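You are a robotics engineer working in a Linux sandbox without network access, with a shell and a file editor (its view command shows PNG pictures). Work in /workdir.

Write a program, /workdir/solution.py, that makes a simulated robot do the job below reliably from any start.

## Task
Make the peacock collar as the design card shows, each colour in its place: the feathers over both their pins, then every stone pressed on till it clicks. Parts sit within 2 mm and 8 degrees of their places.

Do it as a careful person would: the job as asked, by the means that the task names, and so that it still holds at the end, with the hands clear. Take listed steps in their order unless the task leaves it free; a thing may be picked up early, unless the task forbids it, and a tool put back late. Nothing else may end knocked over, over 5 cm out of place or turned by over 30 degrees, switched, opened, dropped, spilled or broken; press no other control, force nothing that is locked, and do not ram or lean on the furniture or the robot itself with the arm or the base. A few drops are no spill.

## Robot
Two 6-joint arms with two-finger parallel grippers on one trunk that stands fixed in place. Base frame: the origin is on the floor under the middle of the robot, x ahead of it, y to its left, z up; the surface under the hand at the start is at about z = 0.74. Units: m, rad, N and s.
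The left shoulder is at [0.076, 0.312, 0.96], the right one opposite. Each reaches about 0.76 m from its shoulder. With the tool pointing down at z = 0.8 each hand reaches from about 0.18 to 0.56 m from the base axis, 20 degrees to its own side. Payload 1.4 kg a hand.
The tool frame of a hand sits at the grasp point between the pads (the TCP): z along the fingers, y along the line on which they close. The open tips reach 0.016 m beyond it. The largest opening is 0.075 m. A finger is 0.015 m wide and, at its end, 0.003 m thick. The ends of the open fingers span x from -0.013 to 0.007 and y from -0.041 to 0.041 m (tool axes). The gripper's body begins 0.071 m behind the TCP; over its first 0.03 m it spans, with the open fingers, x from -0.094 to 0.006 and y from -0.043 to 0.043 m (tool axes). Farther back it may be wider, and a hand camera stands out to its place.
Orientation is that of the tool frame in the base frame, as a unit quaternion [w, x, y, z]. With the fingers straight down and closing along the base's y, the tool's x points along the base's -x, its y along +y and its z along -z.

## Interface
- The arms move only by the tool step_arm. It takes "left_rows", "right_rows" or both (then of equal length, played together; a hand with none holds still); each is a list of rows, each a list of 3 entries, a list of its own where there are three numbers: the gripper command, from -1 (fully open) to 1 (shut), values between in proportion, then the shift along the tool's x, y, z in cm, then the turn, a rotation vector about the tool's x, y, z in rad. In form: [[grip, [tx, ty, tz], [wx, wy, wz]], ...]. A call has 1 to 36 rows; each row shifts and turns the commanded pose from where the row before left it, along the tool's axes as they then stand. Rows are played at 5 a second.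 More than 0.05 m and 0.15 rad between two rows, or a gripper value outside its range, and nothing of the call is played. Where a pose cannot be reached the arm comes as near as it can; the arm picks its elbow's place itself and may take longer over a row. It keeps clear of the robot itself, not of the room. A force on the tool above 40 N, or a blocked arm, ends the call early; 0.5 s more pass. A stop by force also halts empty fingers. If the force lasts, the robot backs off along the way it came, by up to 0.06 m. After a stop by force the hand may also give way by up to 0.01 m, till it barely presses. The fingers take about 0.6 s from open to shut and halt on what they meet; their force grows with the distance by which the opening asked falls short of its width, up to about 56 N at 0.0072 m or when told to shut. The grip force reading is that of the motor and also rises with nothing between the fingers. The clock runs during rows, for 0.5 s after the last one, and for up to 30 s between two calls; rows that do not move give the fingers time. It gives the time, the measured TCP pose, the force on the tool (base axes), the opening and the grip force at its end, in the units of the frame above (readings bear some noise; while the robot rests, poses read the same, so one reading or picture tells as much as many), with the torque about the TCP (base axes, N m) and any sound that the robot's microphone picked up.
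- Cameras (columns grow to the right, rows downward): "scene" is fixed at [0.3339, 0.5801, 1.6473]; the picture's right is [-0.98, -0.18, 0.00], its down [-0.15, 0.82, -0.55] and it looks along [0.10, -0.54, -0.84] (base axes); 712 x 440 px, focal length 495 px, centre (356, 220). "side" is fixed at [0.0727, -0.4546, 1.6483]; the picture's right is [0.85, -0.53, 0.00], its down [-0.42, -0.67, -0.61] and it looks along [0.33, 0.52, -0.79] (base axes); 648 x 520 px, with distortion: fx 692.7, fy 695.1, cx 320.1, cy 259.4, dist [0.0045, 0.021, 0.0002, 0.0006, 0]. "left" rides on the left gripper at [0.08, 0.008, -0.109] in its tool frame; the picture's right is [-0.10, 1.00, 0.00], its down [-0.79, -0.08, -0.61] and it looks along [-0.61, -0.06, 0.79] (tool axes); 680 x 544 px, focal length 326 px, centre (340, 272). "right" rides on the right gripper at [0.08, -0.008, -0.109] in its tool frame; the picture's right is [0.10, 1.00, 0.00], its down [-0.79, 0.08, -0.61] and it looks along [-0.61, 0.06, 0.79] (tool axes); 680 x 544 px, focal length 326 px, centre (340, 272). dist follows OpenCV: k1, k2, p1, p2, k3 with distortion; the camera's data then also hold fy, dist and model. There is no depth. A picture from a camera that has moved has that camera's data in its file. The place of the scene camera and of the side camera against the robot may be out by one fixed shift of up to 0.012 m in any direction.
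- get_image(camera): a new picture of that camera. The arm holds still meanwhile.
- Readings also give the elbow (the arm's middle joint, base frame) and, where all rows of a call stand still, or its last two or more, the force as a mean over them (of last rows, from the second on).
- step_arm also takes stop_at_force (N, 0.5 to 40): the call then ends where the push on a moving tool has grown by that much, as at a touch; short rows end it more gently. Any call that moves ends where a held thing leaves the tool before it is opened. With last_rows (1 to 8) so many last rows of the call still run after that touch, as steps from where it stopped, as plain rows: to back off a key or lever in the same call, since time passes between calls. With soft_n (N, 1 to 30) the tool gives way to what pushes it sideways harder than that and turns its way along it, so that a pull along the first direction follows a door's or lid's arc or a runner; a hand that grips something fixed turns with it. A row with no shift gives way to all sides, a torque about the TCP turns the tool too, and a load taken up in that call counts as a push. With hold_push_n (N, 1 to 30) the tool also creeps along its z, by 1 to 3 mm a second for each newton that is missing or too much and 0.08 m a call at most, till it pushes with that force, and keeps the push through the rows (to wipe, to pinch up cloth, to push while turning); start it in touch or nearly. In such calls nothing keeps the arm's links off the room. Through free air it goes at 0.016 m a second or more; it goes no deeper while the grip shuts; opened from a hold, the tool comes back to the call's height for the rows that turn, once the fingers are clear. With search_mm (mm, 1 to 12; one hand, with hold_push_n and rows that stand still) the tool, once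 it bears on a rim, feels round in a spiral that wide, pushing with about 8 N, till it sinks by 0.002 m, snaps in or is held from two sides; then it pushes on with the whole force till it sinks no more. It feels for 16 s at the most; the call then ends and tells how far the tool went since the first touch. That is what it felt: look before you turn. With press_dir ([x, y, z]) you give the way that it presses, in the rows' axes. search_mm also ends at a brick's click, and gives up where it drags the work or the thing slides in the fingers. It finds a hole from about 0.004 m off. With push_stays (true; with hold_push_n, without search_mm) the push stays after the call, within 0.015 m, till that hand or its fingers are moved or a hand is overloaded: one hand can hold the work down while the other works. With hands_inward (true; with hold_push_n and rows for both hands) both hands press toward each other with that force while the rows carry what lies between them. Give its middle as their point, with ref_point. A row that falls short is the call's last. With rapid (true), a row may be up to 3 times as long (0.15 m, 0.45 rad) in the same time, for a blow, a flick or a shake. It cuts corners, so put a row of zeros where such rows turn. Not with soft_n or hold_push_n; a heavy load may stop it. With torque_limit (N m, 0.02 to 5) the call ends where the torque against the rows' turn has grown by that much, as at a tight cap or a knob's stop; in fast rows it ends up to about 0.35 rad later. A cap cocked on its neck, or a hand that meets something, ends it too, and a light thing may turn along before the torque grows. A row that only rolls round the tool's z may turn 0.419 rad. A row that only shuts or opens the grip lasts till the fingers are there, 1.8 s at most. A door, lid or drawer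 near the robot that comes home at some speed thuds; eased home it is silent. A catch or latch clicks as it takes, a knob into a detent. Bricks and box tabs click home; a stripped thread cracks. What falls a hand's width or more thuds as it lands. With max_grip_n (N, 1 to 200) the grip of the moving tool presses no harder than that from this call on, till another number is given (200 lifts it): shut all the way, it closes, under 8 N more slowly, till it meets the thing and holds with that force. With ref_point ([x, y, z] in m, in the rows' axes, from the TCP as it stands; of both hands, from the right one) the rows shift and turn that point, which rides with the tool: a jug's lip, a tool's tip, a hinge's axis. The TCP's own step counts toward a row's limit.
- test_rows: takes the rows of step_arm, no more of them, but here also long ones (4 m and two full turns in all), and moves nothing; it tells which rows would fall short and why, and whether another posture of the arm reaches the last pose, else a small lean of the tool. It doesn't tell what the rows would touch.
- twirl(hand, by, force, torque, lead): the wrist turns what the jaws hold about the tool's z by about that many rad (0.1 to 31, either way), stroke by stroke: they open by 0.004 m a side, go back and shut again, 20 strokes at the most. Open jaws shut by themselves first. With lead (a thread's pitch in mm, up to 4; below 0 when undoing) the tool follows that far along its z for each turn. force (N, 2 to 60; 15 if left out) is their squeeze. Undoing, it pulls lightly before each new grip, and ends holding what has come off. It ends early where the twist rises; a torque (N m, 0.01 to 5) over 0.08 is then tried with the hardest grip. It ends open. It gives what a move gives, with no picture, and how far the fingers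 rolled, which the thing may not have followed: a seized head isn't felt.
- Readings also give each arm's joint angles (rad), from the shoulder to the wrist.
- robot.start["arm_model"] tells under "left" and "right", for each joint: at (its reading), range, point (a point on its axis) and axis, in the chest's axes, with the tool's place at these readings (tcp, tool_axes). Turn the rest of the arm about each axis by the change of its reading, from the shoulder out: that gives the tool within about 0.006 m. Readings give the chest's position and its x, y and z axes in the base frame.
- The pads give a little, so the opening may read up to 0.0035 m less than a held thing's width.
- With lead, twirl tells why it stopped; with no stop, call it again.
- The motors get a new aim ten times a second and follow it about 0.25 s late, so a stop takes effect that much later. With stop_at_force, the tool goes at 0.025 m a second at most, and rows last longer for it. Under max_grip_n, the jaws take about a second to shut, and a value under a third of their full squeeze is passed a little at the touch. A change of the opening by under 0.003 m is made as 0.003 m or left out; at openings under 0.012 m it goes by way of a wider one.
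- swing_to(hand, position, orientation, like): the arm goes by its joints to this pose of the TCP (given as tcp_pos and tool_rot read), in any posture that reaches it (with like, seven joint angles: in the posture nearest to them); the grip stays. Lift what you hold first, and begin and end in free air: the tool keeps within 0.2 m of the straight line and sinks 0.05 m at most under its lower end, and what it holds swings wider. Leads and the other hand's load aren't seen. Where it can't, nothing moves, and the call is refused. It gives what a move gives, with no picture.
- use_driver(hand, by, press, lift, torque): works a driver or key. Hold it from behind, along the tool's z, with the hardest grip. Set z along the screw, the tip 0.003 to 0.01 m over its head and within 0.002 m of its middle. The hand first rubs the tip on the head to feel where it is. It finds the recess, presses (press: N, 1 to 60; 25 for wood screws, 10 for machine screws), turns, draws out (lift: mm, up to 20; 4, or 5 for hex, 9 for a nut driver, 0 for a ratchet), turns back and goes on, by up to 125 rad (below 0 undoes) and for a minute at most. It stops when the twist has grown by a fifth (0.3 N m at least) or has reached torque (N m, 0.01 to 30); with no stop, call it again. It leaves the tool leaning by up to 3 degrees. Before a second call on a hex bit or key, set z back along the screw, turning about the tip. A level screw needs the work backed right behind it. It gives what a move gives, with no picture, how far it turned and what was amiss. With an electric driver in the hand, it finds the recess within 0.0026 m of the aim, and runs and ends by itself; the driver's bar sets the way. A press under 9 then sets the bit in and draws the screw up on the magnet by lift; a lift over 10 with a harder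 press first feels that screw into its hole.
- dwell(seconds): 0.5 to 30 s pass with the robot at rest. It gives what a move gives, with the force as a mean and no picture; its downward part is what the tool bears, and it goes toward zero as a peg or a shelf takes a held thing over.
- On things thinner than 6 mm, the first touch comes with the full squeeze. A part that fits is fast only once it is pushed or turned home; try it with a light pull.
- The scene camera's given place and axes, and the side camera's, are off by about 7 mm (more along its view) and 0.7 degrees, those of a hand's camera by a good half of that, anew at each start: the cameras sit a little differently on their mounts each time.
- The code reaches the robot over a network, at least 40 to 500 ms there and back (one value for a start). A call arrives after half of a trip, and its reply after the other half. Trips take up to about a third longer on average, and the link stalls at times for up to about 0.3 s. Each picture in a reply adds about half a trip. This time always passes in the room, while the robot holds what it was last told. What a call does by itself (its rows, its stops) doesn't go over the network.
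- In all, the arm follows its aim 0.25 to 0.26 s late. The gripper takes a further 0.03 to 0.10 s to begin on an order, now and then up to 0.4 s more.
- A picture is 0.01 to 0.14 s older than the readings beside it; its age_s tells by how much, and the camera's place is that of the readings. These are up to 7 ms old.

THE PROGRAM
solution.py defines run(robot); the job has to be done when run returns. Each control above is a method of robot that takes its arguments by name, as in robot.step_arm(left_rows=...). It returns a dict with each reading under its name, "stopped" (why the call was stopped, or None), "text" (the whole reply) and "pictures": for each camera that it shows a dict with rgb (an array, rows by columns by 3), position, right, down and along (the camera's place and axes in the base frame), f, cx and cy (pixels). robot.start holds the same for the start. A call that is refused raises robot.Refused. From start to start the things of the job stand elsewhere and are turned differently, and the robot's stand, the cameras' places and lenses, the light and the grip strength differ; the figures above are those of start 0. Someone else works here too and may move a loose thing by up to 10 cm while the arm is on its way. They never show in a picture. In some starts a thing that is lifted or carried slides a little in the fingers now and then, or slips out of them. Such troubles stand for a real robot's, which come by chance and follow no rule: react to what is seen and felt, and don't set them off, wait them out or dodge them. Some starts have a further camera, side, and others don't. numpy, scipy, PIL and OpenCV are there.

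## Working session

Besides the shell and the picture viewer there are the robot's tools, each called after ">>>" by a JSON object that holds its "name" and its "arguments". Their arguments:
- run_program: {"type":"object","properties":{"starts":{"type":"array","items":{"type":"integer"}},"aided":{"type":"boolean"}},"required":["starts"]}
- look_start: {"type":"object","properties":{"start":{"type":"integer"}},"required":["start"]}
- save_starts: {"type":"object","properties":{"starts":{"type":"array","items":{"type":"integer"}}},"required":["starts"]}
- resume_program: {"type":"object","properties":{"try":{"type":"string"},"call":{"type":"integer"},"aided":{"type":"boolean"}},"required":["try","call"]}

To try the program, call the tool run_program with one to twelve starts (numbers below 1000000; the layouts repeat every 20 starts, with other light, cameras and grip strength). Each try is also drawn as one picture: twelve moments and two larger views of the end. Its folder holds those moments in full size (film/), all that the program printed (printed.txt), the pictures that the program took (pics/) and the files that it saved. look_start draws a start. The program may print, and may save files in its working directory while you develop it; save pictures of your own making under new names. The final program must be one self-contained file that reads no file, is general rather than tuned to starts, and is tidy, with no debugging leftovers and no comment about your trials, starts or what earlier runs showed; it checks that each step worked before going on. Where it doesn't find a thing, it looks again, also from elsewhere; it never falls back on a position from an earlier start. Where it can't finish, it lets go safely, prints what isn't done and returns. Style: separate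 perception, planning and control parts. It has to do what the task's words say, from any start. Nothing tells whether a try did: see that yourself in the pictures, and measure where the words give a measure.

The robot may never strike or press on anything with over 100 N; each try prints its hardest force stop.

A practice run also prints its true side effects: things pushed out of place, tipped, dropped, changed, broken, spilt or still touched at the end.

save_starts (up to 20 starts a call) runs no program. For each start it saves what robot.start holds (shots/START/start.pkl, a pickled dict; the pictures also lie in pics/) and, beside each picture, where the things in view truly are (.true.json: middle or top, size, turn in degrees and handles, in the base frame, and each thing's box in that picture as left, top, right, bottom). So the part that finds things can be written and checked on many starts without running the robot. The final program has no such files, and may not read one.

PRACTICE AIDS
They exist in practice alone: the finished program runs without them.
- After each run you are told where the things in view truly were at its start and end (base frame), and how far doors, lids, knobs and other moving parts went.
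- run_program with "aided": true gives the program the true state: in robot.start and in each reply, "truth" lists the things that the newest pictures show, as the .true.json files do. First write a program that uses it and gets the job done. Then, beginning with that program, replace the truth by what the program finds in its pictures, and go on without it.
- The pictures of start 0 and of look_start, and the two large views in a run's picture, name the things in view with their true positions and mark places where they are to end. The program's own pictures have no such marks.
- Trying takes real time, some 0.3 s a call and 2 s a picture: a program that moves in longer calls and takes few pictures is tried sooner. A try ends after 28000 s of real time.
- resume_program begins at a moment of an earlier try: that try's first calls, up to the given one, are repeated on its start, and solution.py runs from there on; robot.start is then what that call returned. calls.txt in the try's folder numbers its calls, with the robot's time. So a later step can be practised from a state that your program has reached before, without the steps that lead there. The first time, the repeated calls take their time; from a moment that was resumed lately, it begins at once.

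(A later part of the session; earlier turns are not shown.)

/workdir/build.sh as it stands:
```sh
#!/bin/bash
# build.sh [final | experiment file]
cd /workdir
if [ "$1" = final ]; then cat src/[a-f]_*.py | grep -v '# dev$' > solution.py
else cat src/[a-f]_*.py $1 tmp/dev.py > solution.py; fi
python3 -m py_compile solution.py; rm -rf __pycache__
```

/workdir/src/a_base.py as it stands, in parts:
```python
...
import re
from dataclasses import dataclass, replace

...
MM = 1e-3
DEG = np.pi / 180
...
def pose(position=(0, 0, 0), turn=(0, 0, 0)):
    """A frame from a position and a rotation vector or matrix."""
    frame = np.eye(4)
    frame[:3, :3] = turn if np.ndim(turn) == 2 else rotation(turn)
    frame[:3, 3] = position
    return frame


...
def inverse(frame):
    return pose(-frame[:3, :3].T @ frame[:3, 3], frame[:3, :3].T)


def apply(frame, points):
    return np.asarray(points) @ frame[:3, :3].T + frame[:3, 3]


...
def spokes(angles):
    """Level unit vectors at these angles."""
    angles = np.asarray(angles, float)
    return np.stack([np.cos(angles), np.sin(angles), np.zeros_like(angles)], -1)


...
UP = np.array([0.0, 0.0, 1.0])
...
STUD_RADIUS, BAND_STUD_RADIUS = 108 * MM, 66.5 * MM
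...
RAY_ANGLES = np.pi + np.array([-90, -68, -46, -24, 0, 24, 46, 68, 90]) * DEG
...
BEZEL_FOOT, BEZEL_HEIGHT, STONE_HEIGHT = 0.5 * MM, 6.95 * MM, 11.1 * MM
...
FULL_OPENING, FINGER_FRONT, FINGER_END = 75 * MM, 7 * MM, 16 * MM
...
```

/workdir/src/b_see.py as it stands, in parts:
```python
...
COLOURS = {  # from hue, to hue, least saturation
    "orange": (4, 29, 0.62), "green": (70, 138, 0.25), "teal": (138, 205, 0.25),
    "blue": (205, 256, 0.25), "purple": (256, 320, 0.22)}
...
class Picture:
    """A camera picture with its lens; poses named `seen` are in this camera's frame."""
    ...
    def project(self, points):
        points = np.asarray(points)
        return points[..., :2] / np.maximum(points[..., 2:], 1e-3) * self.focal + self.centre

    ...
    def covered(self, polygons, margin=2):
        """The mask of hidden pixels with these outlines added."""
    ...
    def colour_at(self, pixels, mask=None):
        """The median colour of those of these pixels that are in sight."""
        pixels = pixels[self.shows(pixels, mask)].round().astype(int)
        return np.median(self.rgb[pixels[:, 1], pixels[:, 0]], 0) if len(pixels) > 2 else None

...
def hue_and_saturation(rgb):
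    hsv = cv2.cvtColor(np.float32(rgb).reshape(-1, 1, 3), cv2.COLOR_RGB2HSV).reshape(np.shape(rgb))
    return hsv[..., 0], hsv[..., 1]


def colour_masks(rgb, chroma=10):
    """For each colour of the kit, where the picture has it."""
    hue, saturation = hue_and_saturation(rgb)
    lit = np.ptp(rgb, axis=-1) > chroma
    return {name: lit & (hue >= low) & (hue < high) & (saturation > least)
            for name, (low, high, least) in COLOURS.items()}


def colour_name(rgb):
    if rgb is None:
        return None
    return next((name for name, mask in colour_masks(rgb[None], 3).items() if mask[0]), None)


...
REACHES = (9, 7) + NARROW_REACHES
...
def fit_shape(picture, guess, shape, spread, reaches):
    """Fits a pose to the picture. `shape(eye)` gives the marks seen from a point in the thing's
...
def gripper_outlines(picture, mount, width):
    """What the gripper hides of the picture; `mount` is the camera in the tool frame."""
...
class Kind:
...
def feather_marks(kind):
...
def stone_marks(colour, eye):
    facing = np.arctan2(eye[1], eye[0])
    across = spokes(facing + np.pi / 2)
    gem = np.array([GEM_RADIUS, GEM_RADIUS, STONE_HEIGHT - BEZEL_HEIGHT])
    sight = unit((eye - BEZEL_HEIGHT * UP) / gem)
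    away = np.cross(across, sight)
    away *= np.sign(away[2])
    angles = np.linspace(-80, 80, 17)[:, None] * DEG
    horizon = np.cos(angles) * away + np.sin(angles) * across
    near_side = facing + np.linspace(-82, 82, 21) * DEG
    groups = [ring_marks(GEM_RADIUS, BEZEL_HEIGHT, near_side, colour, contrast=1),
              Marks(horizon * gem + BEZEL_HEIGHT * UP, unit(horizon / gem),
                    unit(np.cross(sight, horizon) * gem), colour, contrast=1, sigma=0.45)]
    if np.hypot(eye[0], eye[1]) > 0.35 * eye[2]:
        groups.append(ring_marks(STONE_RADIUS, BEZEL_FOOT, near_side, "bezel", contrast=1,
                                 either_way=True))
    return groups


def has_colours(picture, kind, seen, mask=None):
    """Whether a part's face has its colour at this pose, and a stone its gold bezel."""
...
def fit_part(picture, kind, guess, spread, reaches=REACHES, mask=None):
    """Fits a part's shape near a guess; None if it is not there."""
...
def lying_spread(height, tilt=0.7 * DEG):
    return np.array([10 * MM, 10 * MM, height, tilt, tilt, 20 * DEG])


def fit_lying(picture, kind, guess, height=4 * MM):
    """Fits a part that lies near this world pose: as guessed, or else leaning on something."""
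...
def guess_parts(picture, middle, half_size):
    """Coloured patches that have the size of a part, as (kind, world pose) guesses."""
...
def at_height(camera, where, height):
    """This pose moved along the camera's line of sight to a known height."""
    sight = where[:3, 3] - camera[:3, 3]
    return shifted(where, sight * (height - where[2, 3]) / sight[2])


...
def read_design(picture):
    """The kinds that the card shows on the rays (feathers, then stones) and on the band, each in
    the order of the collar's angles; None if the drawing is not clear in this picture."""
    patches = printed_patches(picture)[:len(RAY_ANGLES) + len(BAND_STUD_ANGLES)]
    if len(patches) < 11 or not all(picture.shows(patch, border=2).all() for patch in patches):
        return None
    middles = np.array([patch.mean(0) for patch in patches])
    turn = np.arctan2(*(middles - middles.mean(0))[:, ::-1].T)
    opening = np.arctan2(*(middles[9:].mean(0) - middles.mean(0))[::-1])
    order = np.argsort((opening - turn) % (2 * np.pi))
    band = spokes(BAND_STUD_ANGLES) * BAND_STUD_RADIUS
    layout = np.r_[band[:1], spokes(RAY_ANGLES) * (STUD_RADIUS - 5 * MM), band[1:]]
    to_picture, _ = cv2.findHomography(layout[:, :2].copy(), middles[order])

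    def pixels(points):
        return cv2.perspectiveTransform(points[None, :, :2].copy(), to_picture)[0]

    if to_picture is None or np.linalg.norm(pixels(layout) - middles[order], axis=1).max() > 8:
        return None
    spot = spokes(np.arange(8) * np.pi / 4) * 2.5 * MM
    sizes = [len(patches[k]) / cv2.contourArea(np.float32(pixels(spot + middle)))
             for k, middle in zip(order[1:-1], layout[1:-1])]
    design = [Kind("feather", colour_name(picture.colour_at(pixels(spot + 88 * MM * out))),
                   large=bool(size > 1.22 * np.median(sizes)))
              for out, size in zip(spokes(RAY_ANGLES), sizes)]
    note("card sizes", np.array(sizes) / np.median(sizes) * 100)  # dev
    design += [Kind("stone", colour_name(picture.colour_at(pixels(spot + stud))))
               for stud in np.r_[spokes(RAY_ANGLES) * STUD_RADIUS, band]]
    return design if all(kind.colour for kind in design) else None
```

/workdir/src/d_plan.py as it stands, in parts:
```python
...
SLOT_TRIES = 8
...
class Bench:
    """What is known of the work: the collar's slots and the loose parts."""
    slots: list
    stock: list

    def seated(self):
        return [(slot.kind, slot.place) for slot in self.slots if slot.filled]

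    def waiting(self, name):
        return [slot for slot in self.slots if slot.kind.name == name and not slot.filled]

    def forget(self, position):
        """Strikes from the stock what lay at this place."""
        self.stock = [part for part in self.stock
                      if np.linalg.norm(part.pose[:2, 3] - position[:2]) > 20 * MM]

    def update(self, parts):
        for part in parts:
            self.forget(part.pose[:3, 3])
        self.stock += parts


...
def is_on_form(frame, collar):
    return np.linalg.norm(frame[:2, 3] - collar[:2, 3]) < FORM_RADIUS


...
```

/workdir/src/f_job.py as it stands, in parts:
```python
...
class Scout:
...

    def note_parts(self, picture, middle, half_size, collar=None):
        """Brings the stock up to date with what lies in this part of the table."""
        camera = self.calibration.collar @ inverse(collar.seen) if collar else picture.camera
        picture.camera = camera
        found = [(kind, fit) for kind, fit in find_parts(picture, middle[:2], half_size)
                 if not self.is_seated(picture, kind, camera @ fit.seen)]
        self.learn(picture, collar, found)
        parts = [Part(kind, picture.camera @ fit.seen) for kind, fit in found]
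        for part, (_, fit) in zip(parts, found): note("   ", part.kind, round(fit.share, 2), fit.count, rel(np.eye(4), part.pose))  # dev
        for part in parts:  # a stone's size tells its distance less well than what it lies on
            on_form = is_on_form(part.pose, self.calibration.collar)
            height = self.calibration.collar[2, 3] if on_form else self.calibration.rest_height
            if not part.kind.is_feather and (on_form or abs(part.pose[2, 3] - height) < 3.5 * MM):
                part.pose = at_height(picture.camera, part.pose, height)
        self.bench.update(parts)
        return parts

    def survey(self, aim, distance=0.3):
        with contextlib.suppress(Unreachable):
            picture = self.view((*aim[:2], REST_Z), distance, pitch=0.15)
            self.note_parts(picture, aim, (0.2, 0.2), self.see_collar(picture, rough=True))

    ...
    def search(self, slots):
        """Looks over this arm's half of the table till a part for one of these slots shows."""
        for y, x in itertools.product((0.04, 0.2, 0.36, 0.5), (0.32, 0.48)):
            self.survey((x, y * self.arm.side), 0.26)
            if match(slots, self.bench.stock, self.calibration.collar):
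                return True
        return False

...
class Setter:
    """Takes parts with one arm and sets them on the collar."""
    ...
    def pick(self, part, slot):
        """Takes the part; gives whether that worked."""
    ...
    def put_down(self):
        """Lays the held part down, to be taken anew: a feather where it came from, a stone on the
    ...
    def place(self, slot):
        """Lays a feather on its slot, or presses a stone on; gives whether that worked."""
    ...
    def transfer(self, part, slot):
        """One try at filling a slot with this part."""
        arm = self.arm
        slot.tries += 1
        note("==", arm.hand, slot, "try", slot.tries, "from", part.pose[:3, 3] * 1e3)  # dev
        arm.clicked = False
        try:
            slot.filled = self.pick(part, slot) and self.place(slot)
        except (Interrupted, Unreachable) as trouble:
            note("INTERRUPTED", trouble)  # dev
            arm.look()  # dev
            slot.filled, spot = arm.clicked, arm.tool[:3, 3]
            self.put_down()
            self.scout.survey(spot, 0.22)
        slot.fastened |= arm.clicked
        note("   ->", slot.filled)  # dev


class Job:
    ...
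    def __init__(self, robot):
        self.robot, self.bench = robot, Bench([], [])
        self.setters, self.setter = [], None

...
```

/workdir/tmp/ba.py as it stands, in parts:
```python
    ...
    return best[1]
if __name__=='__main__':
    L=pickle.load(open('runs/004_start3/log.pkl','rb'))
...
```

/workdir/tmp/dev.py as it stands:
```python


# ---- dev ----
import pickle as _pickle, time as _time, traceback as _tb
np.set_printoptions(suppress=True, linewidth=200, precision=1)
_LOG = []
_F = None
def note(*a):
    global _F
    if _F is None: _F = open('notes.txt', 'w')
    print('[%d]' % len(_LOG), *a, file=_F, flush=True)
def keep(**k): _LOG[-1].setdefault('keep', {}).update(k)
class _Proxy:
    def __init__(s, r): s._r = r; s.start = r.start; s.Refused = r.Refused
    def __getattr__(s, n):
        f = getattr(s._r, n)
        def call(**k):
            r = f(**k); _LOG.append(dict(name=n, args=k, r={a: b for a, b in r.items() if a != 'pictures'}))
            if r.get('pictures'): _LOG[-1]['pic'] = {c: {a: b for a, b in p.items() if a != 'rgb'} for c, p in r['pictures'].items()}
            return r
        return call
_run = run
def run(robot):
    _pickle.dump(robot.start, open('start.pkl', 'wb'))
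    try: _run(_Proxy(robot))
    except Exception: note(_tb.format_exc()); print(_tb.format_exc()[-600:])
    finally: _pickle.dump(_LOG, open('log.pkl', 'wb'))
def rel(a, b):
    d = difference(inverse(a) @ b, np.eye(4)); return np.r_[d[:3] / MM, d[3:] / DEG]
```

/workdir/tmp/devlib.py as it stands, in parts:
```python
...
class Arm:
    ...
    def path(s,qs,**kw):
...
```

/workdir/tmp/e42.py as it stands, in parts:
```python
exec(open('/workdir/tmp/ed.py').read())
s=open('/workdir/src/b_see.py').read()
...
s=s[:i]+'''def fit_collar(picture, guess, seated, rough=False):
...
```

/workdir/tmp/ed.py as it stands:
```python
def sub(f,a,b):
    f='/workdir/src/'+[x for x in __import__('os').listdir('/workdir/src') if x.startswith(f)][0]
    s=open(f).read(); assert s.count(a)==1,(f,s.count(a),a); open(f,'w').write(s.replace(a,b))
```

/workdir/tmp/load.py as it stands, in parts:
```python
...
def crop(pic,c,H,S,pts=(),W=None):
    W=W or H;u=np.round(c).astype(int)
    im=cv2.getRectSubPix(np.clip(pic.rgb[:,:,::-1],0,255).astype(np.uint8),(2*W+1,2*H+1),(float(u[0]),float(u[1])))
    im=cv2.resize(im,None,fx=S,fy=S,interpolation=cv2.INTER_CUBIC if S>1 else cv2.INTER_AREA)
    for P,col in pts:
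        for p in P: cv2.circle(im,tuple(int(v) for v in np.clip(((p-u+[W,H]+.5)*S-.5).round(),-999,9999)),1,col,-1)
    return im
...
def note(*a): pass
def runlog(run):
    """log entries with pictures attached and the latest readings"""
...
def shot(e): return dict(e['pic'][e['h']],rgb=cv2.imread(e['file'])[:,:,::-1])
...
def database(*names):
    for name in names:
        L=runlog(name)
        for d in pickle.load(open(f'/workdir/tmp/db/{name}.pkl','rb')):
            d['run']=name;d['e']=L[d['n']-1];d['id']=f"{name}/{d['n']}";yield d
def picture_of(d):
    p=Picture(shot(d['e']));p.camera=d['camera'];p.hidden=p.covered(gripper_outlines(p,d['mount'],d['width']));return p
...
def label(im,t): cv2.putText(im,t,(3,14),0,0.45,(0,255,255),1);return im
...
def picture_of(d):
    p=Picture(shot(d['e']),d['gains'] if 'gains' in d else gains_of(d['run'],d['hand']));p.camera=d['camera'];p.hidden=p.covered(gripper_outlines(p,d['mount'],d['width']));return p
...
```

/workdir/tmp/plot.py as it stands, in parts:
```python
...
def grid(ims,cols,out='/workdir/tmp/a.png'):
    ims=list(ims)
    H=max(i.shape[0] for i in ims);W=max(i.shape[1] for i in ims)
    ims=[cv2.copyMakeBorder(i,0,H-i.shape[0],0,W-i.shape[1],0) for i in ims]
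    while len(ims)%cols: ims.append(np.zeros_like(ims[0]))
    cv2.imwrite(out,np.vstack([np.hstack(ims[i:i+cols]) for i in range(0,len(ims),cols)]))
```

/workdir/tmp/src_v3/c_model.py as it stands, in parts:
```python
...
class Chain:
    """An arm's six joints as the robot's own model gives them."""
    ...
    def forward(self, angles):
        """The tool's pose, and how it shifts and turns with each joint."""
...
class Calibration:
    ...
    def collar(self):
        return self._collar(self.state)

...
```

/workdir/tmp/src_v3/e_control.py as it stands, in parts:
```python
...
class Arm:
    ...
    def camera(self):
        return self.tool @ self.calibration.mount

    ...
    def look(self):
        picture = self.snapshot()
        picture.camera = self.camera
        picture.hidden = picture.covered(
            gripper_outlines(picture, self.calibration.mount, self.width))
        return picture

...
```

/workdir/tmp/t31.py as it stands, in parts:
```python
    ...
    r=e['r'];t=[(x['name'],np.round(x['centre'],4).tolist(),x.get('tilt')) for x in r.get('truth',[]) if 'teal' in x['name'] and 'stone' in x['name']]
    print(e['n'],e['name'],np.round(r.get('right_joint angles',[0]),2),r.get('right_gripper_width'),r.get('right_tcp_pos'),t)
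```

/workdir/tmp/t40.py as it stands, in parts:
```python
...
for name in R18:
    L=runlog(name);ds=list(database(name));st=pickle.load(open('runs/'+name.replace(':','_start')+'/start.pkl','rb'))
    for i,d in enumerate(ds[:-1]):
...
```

```bash
cd /workdir && (python3 tmp/replay2.py 022:83 & python3 tmp/replay2.py 022:50; wait) 2>&1 | tail -4; cat > tmp/t50.py <<'E'
exec(open('/workdir/tmp/load.py').read())
ims=[]
for d in database('022:83'):
    if d['n'] in (227,232,234,251):
        p=picture_of(d);print(d['id'],d['gains'])
        for kind,g in guess_parts(p,(0.35,-0.26),(0.12,0.12)):
            guess=inverse(p.camera)@g
            f=fit_shape(p,guess,lambda e:stone_marks(kind.colour,e) if not kind.is_feather else feather_marks(kind),np.r_[lying_spread(4*MM)[:5],1e-5],REACHES)
            print('  ',kind,g[:3,3]*1e3,round(f.share,2),f.count,(p.camera@f.seen)[:3,3]*1e3,has_colours(p,kind,f.seen))
            if not kind.is_feather:
                pts=np.concatenate([m.points for m in stone_marks(kind.colour,inverse(f.seen)[:3,3])])
                ims.append(crop(p,p.project(f.seen[:3,3]),25,7,[(p.project(apply(f.seen,pts)),(0,255,0))]))
grid(ims,4)
E
python3 tmp/t50.py
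```

```text
The collar is finished.
022:83 374 374
The collar is finished.
022:50 402 402
022:83/227 [1.08 1.01 0.91]
   orange stone [ 360.03 -259.53  754.8 ] 0.71 42 [ 362.86 -260.42  748.53] True
   teal stone [ 340.18 -236.16  754.8 ] 1.0 38 [ 341.08 -236.28  752.13] True
022:83/232 [1.08 1.01 0.91]
   orange stone [ 359.89 -259.38  754.8 ] 0.64 38 [ 361.72 -260.45  750.23] True
   teal stone [ 339.61 -236.61  754.8 ] 1.0 38 [ 340.96 -237.34  750.06] True
022:83/234 [1.08 1.01 0.91]
   orange stone [ 356.72 -260.92  754.8 ] 0.88 44 [ 364.98 -259.88  746.17] True
   teal stone [ 340.1  -235.55  754.8 ] 0.97 57 [ 341.75 -235.34  752.98] True
022:83/251 [1.08 1.01 0.91]
   orange stone [ 357.15 -262.58  754.8 ] 0.86 51 [ 364.66 -260.65  746.29] True
```

View /workdir/tmp/a.png

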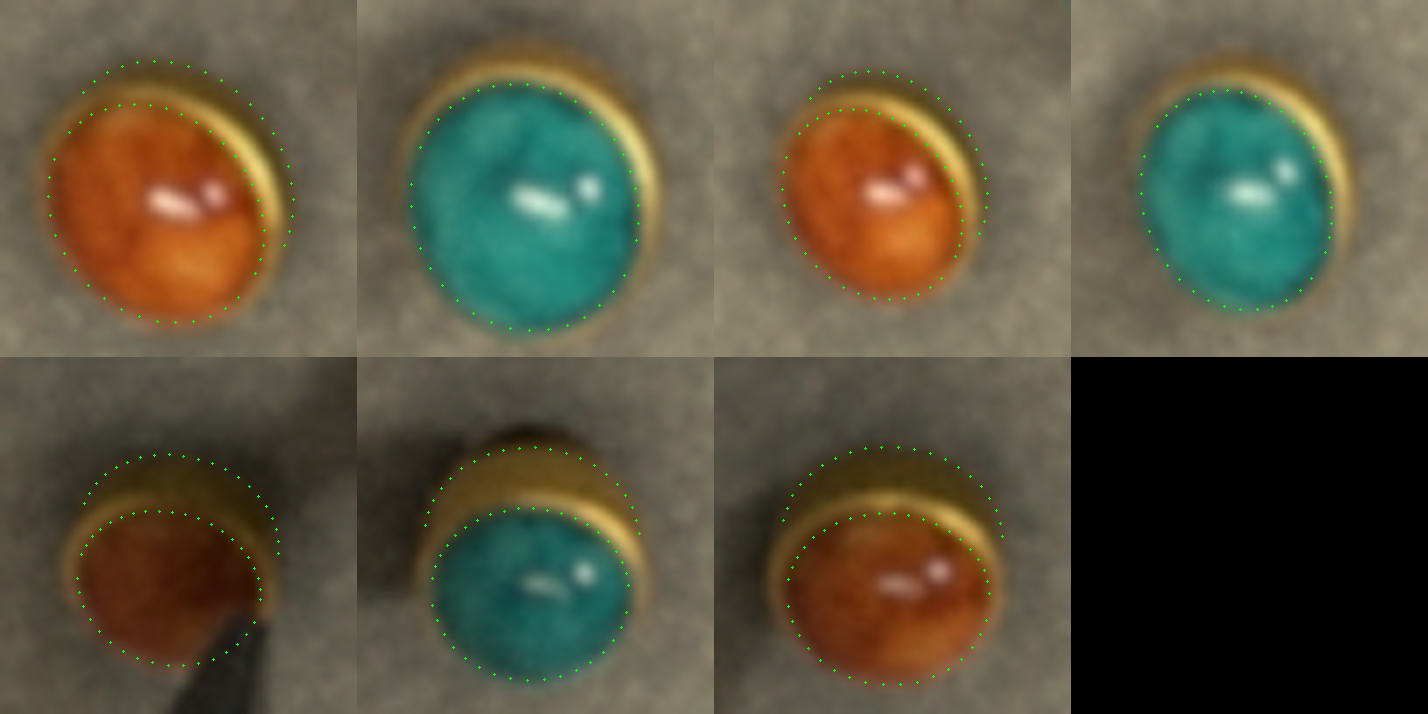

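```bash
cd /workdir && grep -l "left the tool" runs/*/notes.txt; ls tmp/db; cat > tmp/t51.py <<'E'
exec(open('/workdir/tmp/load.py').read())
ims=[]
for run in sys.argv[1:]:
  for d in database(run):
    if d['by'] not in ('view','approach'): continue
    p=picture_of(d)
    c=p.camera[:3,3]+p.camera[:3,2]*0.15
    for kind,g in guess_parts(p,c[:2],(0.22,0.22)):
        if kind.is_feather: continue
        guess=inverse(p.camera)@g
        f=fit_part(p,kind,guess,lying_spread(4*MM))
        if f and f.share<=0.72 and has_colours(p,kind,f.seen) and not fit_lying(p,kind,g):
            w=(p.camera@f.seen)[:3,3]
            print(d['id'],kind,round(f.share,2),f.count,w*1e3)
            pts=np.concatenate([m.points for m in stone_marks(kind.colour,inverse(f.seen)[:3,3])])
            ims.append(label(crop(p,p.project(f.seen[:3,3]),25,3.5,[(p.project(apply(f.seen,pts)),(0,255,0))]),f"{d['id'][4:]} {f.share:.2f} {f.count}"))
grid(ims[:60],10)
E
time python3 tmp/t51.py 022:83 022:50 018:26 018:27 018:28 018:29 018:30 018:31 018:32 018:33 | tail -70
```

```text
runs/022_start63/notes.txt
runs/022_start83/notes.txt
011:3.pkl
012:0.pkl
012:1.pkl
012:2.pkl
012:4.pkl
012:5.pkl
016:21.pkl
018:26.pkl
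018:27.pkl
018:28.pkl
018:29.pkl
018:30.pkl
018:31.pkl
018:32.pkl
018:33.pkl
018:34.pkl
018:35.pkl
018:36.pkl
018:37.pkl
019:32.pkl
019:35.pkl
020:42.pkl
020:43.pkl
020:52.pkl
020:55.pkl
022:50.pkl
022:83.pkl
022:83/15 orange stone 0.59 35 [ 294.27 -334.33  754.4 ]
022:83/15 orange stone 0.69 41 [ 350.29 -331.28  753.17]
022:83/24 orange stone 0.59 35 [514.55  20.96 751.44]
022:83/232 orange stone 0.64 38 [ 361.72 -260.45  750.22]
022:83/373 orange stone 0.62 33 [521.15 -62.48 753.3 ]
022:50/18 orange stone 0.58 34 [520.05 -47.78 756.4 ]
018:26/18 orange stone 0.58 34 [ 499.54 -170.18  754.49]
018:26/317 green stone 0.59 23 [468.32 461.03 753.79]
018:27/3 orange stone 0.66 39 [524.59  82.1  757.54]
018:27/13 orange stone 0.58 34 [ 505.06 -327.13  756.42]
018:27/24 orange stone 0.56 33 [ 559.94 -139.39  752.42]
018:27/240 green stone 0.72 23 [482.96 548.34 756.22]
018:27/333 orange stone 0.58 34 [342.73   2.29 759.49]
018:27/333 orange stone 0.59 35 [529.73  59.18 752.97]
018:27/333 orange stone 0.59 35 [345.58 161.73 758.83]
018:27/356 orange stone 0.63 37 [342.22   2.01 760.83]
018:28/5 orange stone 0.56 33 [ 508.62 -204.78  754.36]
018:28/15 orange stone 0.56 33 [ 508.75 -164.36  754.96]
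018:28/22 blue stone 0.7 19 [ 329.74 -335.73  753.85]
018:28/24 orange stone 0.55 16 [ 515.25 -191.6   754.82]
018:28/231 orange stone 0.56 33 [ 504.14 -506.85  755.28]
018:28/318 teal stone 0.69 41 [434.89 -60.15 751.48]
018:28/397 orange stone 0.71 42 [322.06 -38.55 762.11]
018:29/13 orange stone 0.69 41 [ 370.04 -427.03  758.93]
018:29/13 orange stone 0.63 37 [ 550.32 -262.26  757.42]
018:29/96 orange stone 0.56 33 [ 550.19 -471.15  749.78]
018:29/109 orange stone 0.64 38 [ 565.67 -389.3   754.71]
018:29/152 orange stone 0.59 35 [548.63 -81.63 755.62]
018:29/322 purple stone 0.63 37 [437.65  69.7  753.82]
018:30/13 orange stone 0.63 37 [ 529.98 -424.43  757.75]
018:30/43 orange stone 0.56 33 [506.8  212.92 751.35]
018:30/369 orange stone 0.61 36 [511.63 -40.66 753.27]
018:31/13 orange stone 0.63 37 [ 568.43 -417.94  753.64]
018:31/15 orange stone 0.69 41 [ 352.39 -369.43  755.54]
018:31/75 teal stone 0.57 26 [607.66 393.65 754.83]
018:31/216 orange stone 0.56 22 [ 548.12 -426.11  753.74]
018:32/24 orange stone 0.58 34 [ 610.63 -153.17  759.17]
018:32/30 teal stone 0.57 24 [573.94 438.98 752.39]
018:33/20 orange stone 0.56 33 [ 327.67 -190.5   755.33]
018:33/20 orange stone 0.68 40 [ 542.54 -134.31  754.68]
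018:33/20 orange stone 0.56 33 [549.04 -68.3  751.99]
018:33/20 orange stone 0.61 36 [586.29 168.87 753.67]
018:33/22 orange stone 0.66 39 [ 584.22 -229.03  758.34]
018:33/22 orange stone 0.72 28 [ 566.41 -167.34  754.  ]
018:33/22 orange stone 0.56 33 [574.11  55.69 751.64]
018:33/24 orange stone 0.63 19 [ 576.25 -154.76  755.37]
018:33/24 orange stone 0.61 36 [572.47 -70.28 756.87]
018:33/26 orange stone 0.64 38 [ 561.49 -231.38  755.83]
018:33/26 orange stone 0.63 37 [ 592.9  -223.66  751.71]
018:33/26 orange stone 0.59 35 [586.35 113.01 755.1 ]
018:33/30 orange stone 0.56 33 [451.96 106.61 755.45]
018:33/32 orange stone 0.64 34 [577.95 106.56 754.92]
018:33/64 orange stone 0.63 37 [578.43 103.51 747.36]
018:33/79 orange stone 0.56 19 [567.72  10.13 755.63]
018:33/79 orange stone 0.63 37 [595.81 155.85 753.75]
018:33/332 green stone 0.69 41 [510.83 413.79 755.52]
018:33/332 teal stone 0.55 32 [509.81 405.23 757.33]
018:33/349 orange stone 0.56 33 [ 600.47 -284.44  754.01]
018:33/349 orange stone 0.64 38 [ 575.84 -238.45  751.5 ]
real	0m54.425s
user	0m55.509s
sys	0m1.691s
```

View /workdir/tmp/a.png

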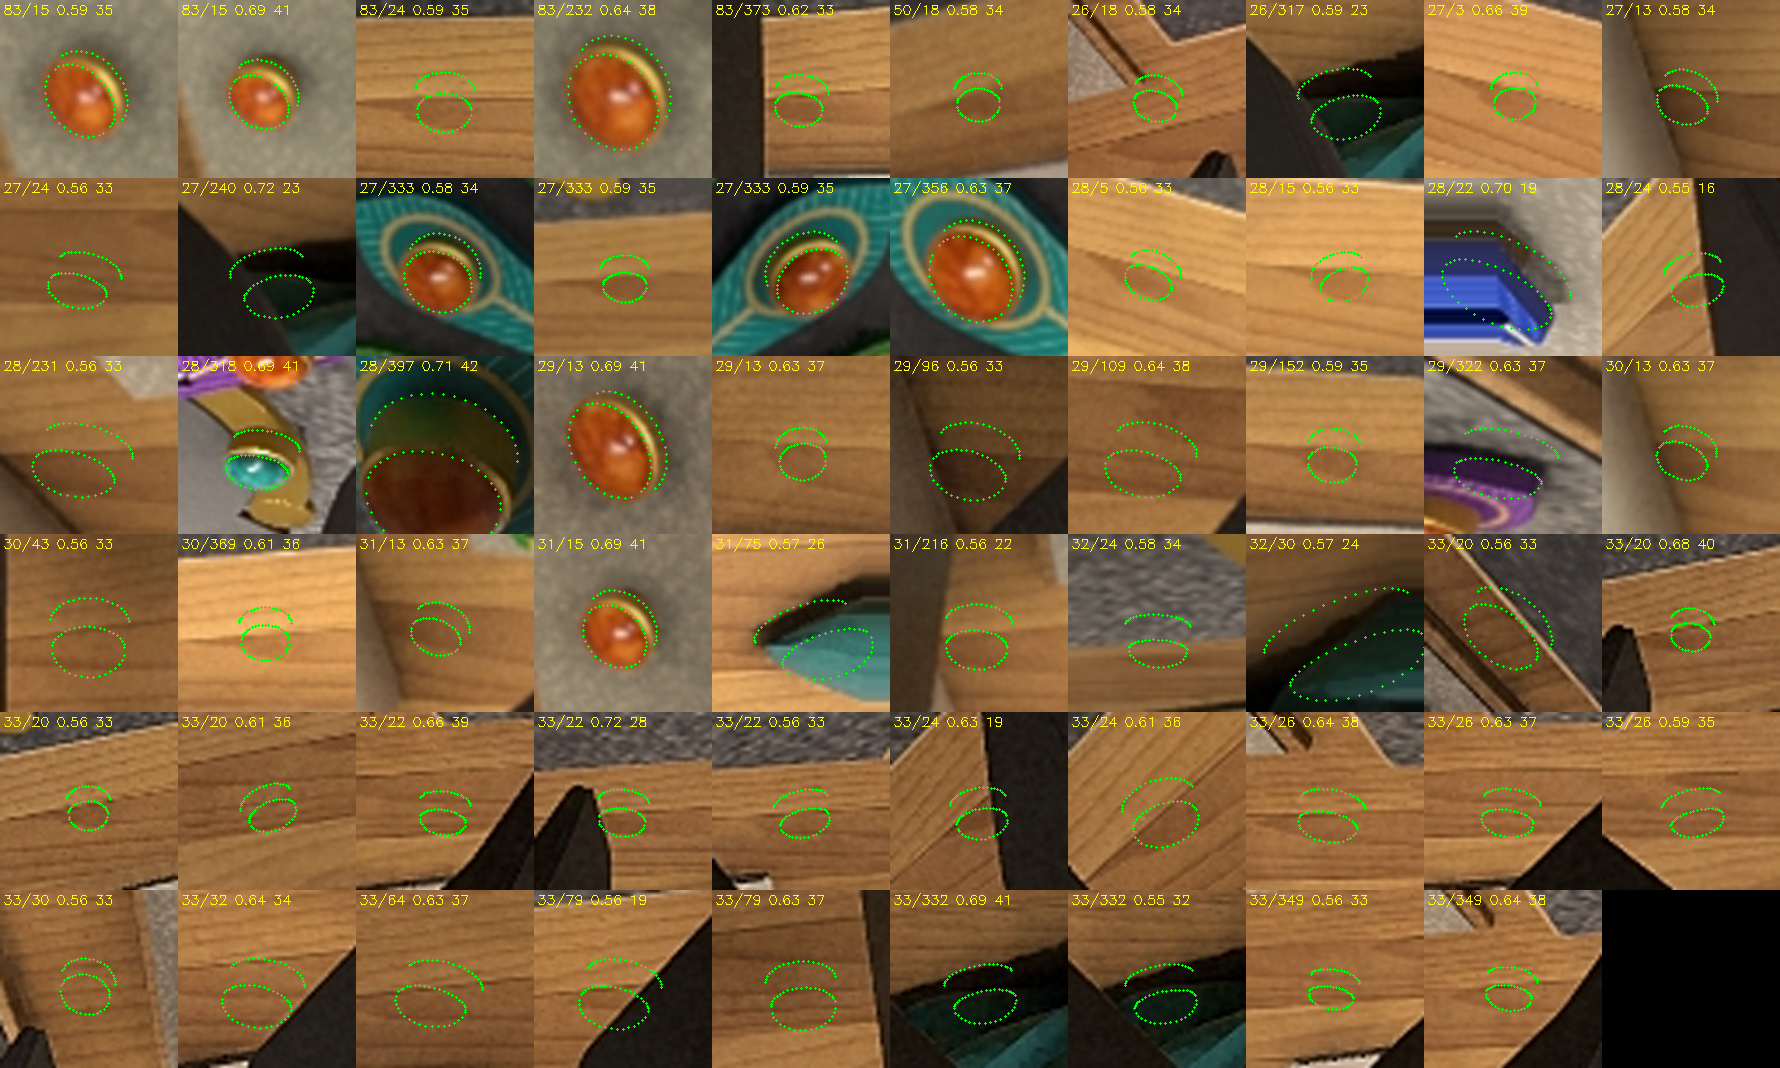

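```bash
cd /workdir && cat > tmp/t52.py <<'E'
exec(open('/workdir/tmp/load.py').read())
R=[]
ring=spokes(np.arange(12)*np.pi/6)*MM
for run in sys.argv[1:]:
  for d in database(run):
    if d['by'] not in ('view','approach'): continue
    p=picture_of(d)
    c=p.camera[:3,3]+p.camera[:3,2]*0.15
    for kind,g in guess_parts(p,c[:2],(0.22,0.22)):
        if kind.is_feather: continue
        guess=inverse(p.camera)@g
        f=fit_part(p,kind,guess,lying_spread(4*MM))
        if f and has_colours(p,kind,f.seen):
            col=lambda P:p.colour_at(p.project(apply(f.seen,P)))
            gem=col(np.r_[2.5*ring,4.5*ring]+(STONE_HEIGHT-MM)*UP)
            x,y,_=inverse(f.seen)[:3,3]
            rim=col(spokes(np.arctan2(y,x)+np.linspace(-80,80,13)*DEG)*7.9*MM+6.5*MM*UP)
            if rim is None: continue
            w=(p.camera@f.seen)[:3,3]
            R.append(dict(id=d['id'],c=kind.colour,share=f.share,count=f.count,gem=gem,rim=rim,w=w,im=crop(p,p.project(f.seen[:3,3]),20,2.5)))
pickle.dump(R,open('/workdir/tmp/t52_%s.pkl'%sys.argv[1].replace(':','_'),'wb'))
E
(python3 tmp/t52.py 022:83 022:50 018:26 018:27 018:28 018:29 018:30 018:31 020:42 & python3 tmp/t52.py 018:32 018:33 018:34 018:35 018:36 018:37 020:43 020:52 020:55; wait)
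cat > tmp/t53.py <<'E'
exec(open('/workdir/tmp/load.py').read())
R=sum((pickle.load(open(f,'rb')) for f in glob.glob('/workdir/tmp/t52_*.pkl')),[])
for r in R:
    r['h'],r['s']=hue_and_saturation(r['gem'])[0][()],hue_and_saturation(r['gem'])[1][()]
    r['rh']=hue_and_saturation(r['rim'])[0][()]
O=[r for r in R if r['c']=='orange']
for name,S in (('good',[r for r in O if r['share']>0.86]),('mid',[r for r in O if 0.72<r['share']<=0.86]),('poor',[r for r in O if r['share']<=0.72])):
    print(name,len(S))
    for k,f in (('hue',lambda r:r['h']),('sat',lambda r:r['s']),('g/r',lambda r:r['gem'][1]/r['gem'][0]),('dh',lambda r:r['rh']-r['h'])):
        print('  ',k,np.percentile([f(r) for r in S],[0,1,5,25,50,75,95,99,100]))
O.sort(key=lambda r:r['gem'][1]/r['gem'][0])
S=[r for r in O if r['gem'][1]/r['gem'][0]>0.46]
print(len(S))
grid([label(r['im'],'%.2f %.2f'%(r['gem'][1]/r['gem'][0],r['share'])) for r in S[:112]],16)
E
python3 tmp/t53.py
```

```text
good 450
   hue [15.5  18.38 19.67 21.01 21.78 22.6  23.67 24.84 25.54]
   sat [0.66 0.76 0.78 0.81 0.84 0.86 0.88 0.89 0.92]
   g/r [0.42 0.42 0.44 0.45 0.46 0.48 0.51 0.53 0.57]
   dh [ 0.81  4.    6.31 11.17 13.48 15.74 19.86 23.15 27.35]
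mid 86
   hue [17.78 17.94 19.36 20.68 21.34 22.27 23.7  25.01 27.72]
   sat [0.63 0.74 0.77 0.81 0.83 0.85 0.87 0.88 0.89]
   g/r [0.43 0.44 0.44 0.46 0.46 0.48 0.5  0.55 0.66]
   dh [ 3.92  4.35  8.05 11.57 13.76 16.8  23.12 24.97 26.33]
poor 86
   hue [20.   20.02 20.68 25.85 27.63 28.42 28.87 28.97 28.99]
   sat [0.62 0.62 0.62 0.63 0.64 0.66 0.86 0.89 0.89]
   g/r [0.43 0.43 0.44 0.64 0.65 0.66 0.67 0.68 0.68]
   dh [-1.07 -0.73 -0.51  0.5   2.28  4.18 14.52 17.44 19.31]
399
```

View /workdir/tmp/a.png

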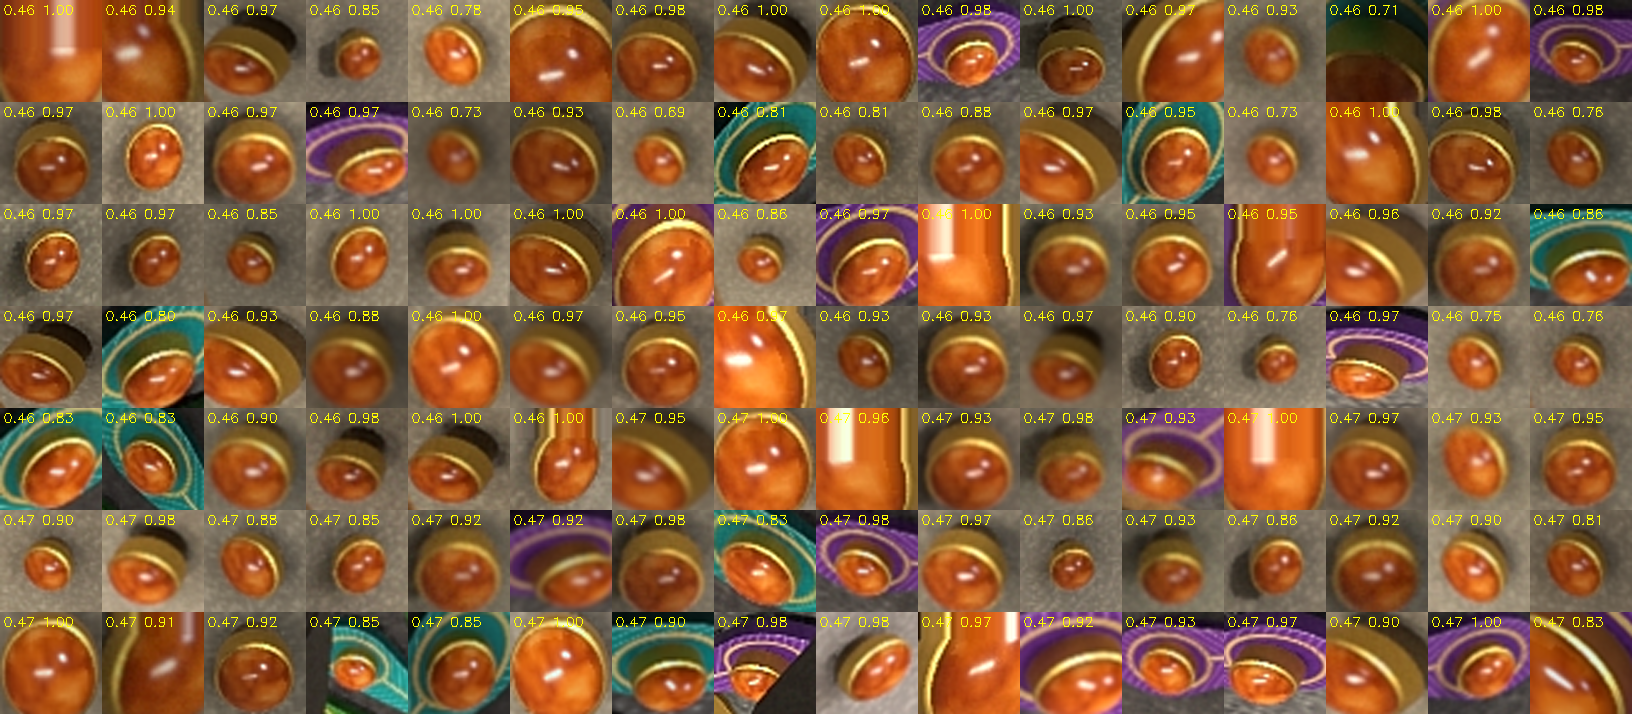

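```bash
cd /workdir && cat > tmp/t54.py <<'E'
exec(open('/workdir/tmp/load.py').read())
import re
out=[]
cn=colour_name
def colour_name(rgb):
    n=cn(rgb)
    if n=='orange': out.append([float(x) for x in hue_and_saturation(rgb)])
    return n
def cards():
  for d in sorted(glob.glob('/workdir/runs/0[12][0289]_start*')):
    run=os.path.basename(d).replace('_start',':')
    if run[:3] not in ('018','020','022'): continue
    t=open(d+'/notes.txt').read()
    m=re.search(r'\[(\d+)\] card \[',t);g=re.search(r'found collar right.*\[([^\[]*)\]$',t,re.M)
    L=runlog(run);e=L[int(m[1])-1]
    gains=np.array([float(x) for x in g[1].split()])/100
    p=Picture(shot(e),gains)
    tool=Chain(pickle.load(open(d+'/start.pkl','rb')),'right')
    mount=inverse(tool.forward(np.array(e['last']['right_joint angles'])[Chain.JOINTS])[0])@p.camera
    p.hidden=p.covered(gripper_outlines(p,mount,0.075))
    yield run,p
if __name__=='__main__':
  ref=None
  for run,p in cards():
    out.clear();D=read_design(p);ref=ref or D
    print(run,D==ref,np.array(out).min(0) if out else None,np.array(out).max(0) if out else None)
E
python3 tmp/t54.py
```

```text
018:26 True [25.24  0.8 ] [25.85  0.81]
018:27 True [24.8   0.82] [25.31  0.83]
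018:28 True [25.39  0.8 ] [25.69  0.83]
018:29 True [23.83  0.8 ] [25.15  0.82]
018:30 True [25.57  0.74] [26.07  0.78]
018:31 True [25.56  0.79] [26.32  0.82]
018:32 True [25.02  0.82] [25.47  0.83]
018:33 True [24.65  0.83] [24.74  0.84]
018:34 True [24.53  0.81] [25.23  0.83]
018:35 True [25.46  0.75] [25.83  0.8 ]
018:36 True [24.72  0.82] [25.01  0.83]
018:37 True [24.79  0.8 ] [25.16  0.83]
020:38 True [24.25  0.84] [24.9   0.85]
020:39 True [24.8  0.8] [25.16  0.83]
020:40 True [25.1   0.82] [25.43  0.83]
020:41 True [26.92  0.78] [27.95  0.78]
020:42 True [24.74  0.84] [25.18  0.85]
020:43 True [24.91  0.8 ] [25.24  0.82]
020:44 True [24.16  0.82] [24.99  0.83]
020:45 True [25.5   0.82] [25.83  0.83]
020:46 True [24.98  0.79] [25.92  0.81]
020:48 True [24.51  0.82] [25.25  0.83]
020:52 True [26.26  0.75] [26.86  0.77]
020:55 True [25.49  0.79] [26.37  0.8 ]
022:47 True [25.65  0.8 ] [26.48  0.82]
022:49 True [24.17  0.82] [25.06  0.83]
022:50 True [25.01  0.82] [25.51  0.84]
022:51 True [25.26  0.81] [25.7   0.83]
022:53 True [25.08  0.83] [25.43  0.85]
022:54 True [24.81  0.8 ] [25.24  0.84]
022:56 True [25.61  0.76] [25.93  0.79]
022:63 True [24.57  0.81] [25.58  0.83]
022:68 True [24.96  0.83] [25.85  0.84]
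022:72 True [24.24  0.82] [24.45  0.83]
022:75 True [24.12  0.8 ] [24.76  0.83]
022:83 True [24.82  0.76] [25.43  0.82]
```

```bash
cd /workdir && rm -rf tmp/src_v4 && cp -r src tmp/src_v4 && cat tmp/ed.py && python3 - <<'E'
exec(open('/workdir/tmp/ed.py').read())
sub('b','"orange": (4, 29, 0.62)','"orange": (4, 31, 0.69)')
sub('b','''def colour_masks(rgb, chroma=10):
    """For each colour of the kit, where the picture has it."""
    hue, saturation = hue_and_saturation(rgb)
    lit = np.ptp(rgb, axis=-1) > chroma
    return {name: lit & (hue >= low) & (hue < high) & (saturation > least)
            for name, (low, high, least) in COLOURS.items()}


def colour_name(rgb):
    if rgb is None:
        return None
    return next((name for name, mask in colour_masks(rgb[None], 3).items() if mask[0]), None)
''','''def colour_masks(rgb, chroma=10, strictness=1.0):
    """For each colour of the kit, where the picture has it."""
    hue, saturation = hue_and_saturation(rgb)
    lit = np.ptp(rgb, axis=-1) > chroma
    return {name: lit & (hue >= low) & (hue < high) & (saturation > strictness * least)
            for name, (low, high, least) in COLOURS.items()}


def colour_name(rgb, strictness=1.0):
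    masks = {} if rgb is None else colour_masks(rgb[None], 3, strictness)
    return next((name for name, mask in masks.items() if mask[0]), None)
''')
sub('b','''    spot = spokes(np.arange(8) * np.pi / 4) * 2.5 * MM
    sizes =''','''
    def colour(point):
        return colour_name(picture.colour_at(pixels(spot + point)), strictness=0.8)

    spot = spokes(np.arange(8) * np.pi / 4) * 2.5 * MM
    sizes =''')
sub('b','''Kind("feather", colour_name(picture.colour_at(pixels(spot + 88 * MM * out))),
                   large=bool(size > 1.22 * np.median(sizes)))''','''Kind("feather", colour(88 * MM * out), large=bool(size > 1.22 * np.median(sizes)))''')
sub('b','''    design += [Kind("stone", colour_name(picture.colour_at(pixels(spot + stud))))
               for stud in np.r_[spokes(RAY_ANGLES) * STUD_RADIUS, band]]''','''    design += [Kind("stone", colour(stud))
               for stud in np.r_[spokes(RAY_ANGLES) * STUD_RADIUS, band]]''')
sub('b','> 0.35 * eye[2]:','> 0.5 * eye[2]:  # from nearly above, its foot does not show')
sub('d','''    slots: list
    stock: list
''','''    slots: list = field(default_factory=list)
    stock: list = field(default_factory=list)
    strayed: set = field(default_factory=set)  # the kinds of which one may be off its rest
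''')
sub('a','from dataclasses import dataclass, replace','from dataclasses import dataclass, field, replace')
sub('f','Bench([], [])','Bench()')
sub('f','''        for part in parts:  # a stone's size tells its distance less well than what it lies on
            on_form = is_on_form(part.pose, self.calibration.collar)
            height = self.calibration.collar[2, 3] if on_form else self.calibration.rest_height
            if not part.kind.is_feather and (on_form or abs(part.pose[2, 3] - height) < 3.5 * MM):
                part.pose = at_height(picture.camera, part.pose, height)
''','''        for part in parts:
            if not part.kind.is_feather:
                part.pose = at_height(picture.camera, part.pose, self.stone_height(part))
''')
sub('f','''    def note_parts(self''','''    def stone_height(self, part):
        """A stone's size in a picture tells its height less well than what it must lie on."""
        seen, rest = part.pose[2, 3], self.calibration.rest_height
        if is_on_form(part.pose, self.calibration.collar):
            return self.calibration.collar[2, 3]
        return seen if part.kind in self.bench.strayed and abs(seen - rest) > 3.5 * MM else rest

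    def note_parts(self''')
sub('f','''        arm.clicked = False
        try:
            slot.filled = self.pick(part, slot) and self.place(slot)
        except (Interrupted, Unreachable) as trouble:
            note("INTERRUPTED", trouble)  # dev
            arm.look()  # dev
            slot.filled, spot = arm.clicked, arm.tool[:3, 3]
            self.put_down()
            self.scout.survey(spot, 0.22)
        slot.fastened |= arm.clicked
        note("   ->", slot.filled)  # dev
''','''        arm.clicked, spot = False, None
        try:
            slot.filled = self.pick(part, slot) and self.place(slot)
        except (Interrupted, Unreachable) as trouble:
            note("INTERRUPTED", trouble)  # dev
            arm.look()  # dev
            slot.filled, spot = arm.clicked, arm.tool[:3, 3]
            self.put_down()
        slot.fastened |= arm.clicked
        if not slot.filled:
            self.bench.strayed.add(part.kind)
        if spot is not None:
            self.scout.survey(spot, 0.22)
        note("   ->", slot.filled)  # dev
''')
E
python3 tmp/t54.py | cut -d' ' -f2 | sort | uniq -c; cat tmp/x31.py
```

```text
def sub(f,a,b):
    f='/workdir/src/'+[x for x in __import__('os').listdir('/workdir/src') if x.startswith(f)][0]
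    s=open(f).read(); assert s.count(a)==1,(f,s.count(a),a); open(f,'w').write(s.replace(a,b))
class Job(Job):
    """stones only; every stone's first press is left out, so it is put down and taken anew"""
    def assemble(self):
        self.prepare()
        real=Arm.press
        def press(arm,forces):
            if len(forces)>3: real(arm,forces)
        Arm.press=press
        S=self.bench.slots
        self.bench.slots=[S[0],S[8],S[9],S[17],S[18],S[19]]
        fail=set()
        thread=Setter.thread
        def t2(s,slot,gap): return False if slot is S[0] and slot.tries==1 else thread(s,slot,gap)
        Setter.thread=t2
        self.fill('feather');self.fill('stone')
        print('missing',self.setter.scout.missing(self.bench.slots))Traceback (most recent call last):
  File "/workdir/tmp/t54.py", line 25, in <module>
    out.clear();D=read_design(p);ref=ref or D
                  ~~~~~~~~~~~^^^
  File "/workdir/src/b_see.py", line 554, in read_design
    design = [Kind("feather", colour(88 * MM * out), large=bool(size > 1.22 * np.median(sizes)))
                              ~~~~~~^^^^^^^^^^^^^^^
  File "/workdir/src/b_see.py", line 549, in colour
    return colour_name(picture.colour_at(pixels(spot + point)), strictness=0.8)
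TypeError: colour_name() got an unexpected keyword argument 'strictness'
```

```bash
cd /workdir && sed -i 's/^def colour_name(rgb):/def colour_name(rgb,**k):/; s/    n=cn(rgb)/    n=cn(rgb,**k)/' tmp/t54.py && python3 tmp/t54.py | cut -d' ' -f2 | sort | uniq -c
cat > tmp/x32.py <<'E'


import random
DROP={'on':False,'p':0.4}
class _Dropper:
    """practice: opens the fingers at some moment of a carry"""
    def __init__(s,r): s._r=r;s.start=r.start;s.Refused=r.Refused
    def __getattr__(s,n): return getattr(s._r,n)
    def step_arm(s,**k):
        if not DROP['on']: return s._r.step_arm(**k)
        DROP['on']=False
        (key,rows),=k.items();rows=[list(r) for r in rows]
        at=DROP['rng'].randrange(0,max(1,len(rows)-4))
        rows=rows[:at+2]
        for r in rows[at:]: r[0]=DROP['open']
        rows+=[[DROP['open'],[0,0,0],[0,0,0]]]*2
        s._r.step_arm(**{key:rows})
        r=dict(s._r.step_arm(**{key:[[1,[0,0,0],[0,0,0]]]}));r['stopped']=f'dropped at row {at} of {len(k[key])}';return r
class Job(Job):
    def __init__(self,robot):
        super().__init__(_Dropper(robot))
        DROP['rng']=random.Random(int(abs(robot.start['left_tcp_pos'][0])*1e4)+int(robot.start['pictures']['left']['rgb'].sum()%1000))
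        hover=Setter.hover;done=set()
        def h2(s,slot):
            if slot not in done:
                done.add(slot)
                if DROP['rng'].random()<DROP['p']: DROP['on']=True;DROP['open']=1-2*(slot.kind.width+0.012)/FULL_OPENING
            hover(s,slot)
        Setter.hover=h2
    def fill(self,name):
        while True:
            try: return super().fill(name)
            except GiveUp as e:
                note('GIVEUP',e);print('GIVEUP',e)
                w=self.bench.waiting(name)
                w=[s for s in w if s.tries==SLOT_TRIES] or w
                self.bench.slots=[s for s in self.bench.slots if s not in w and not (name=='feather' and s.name in [x.name for x in w])]
E
./build.sh tmp/x32.py
```

```text
     36 True
```

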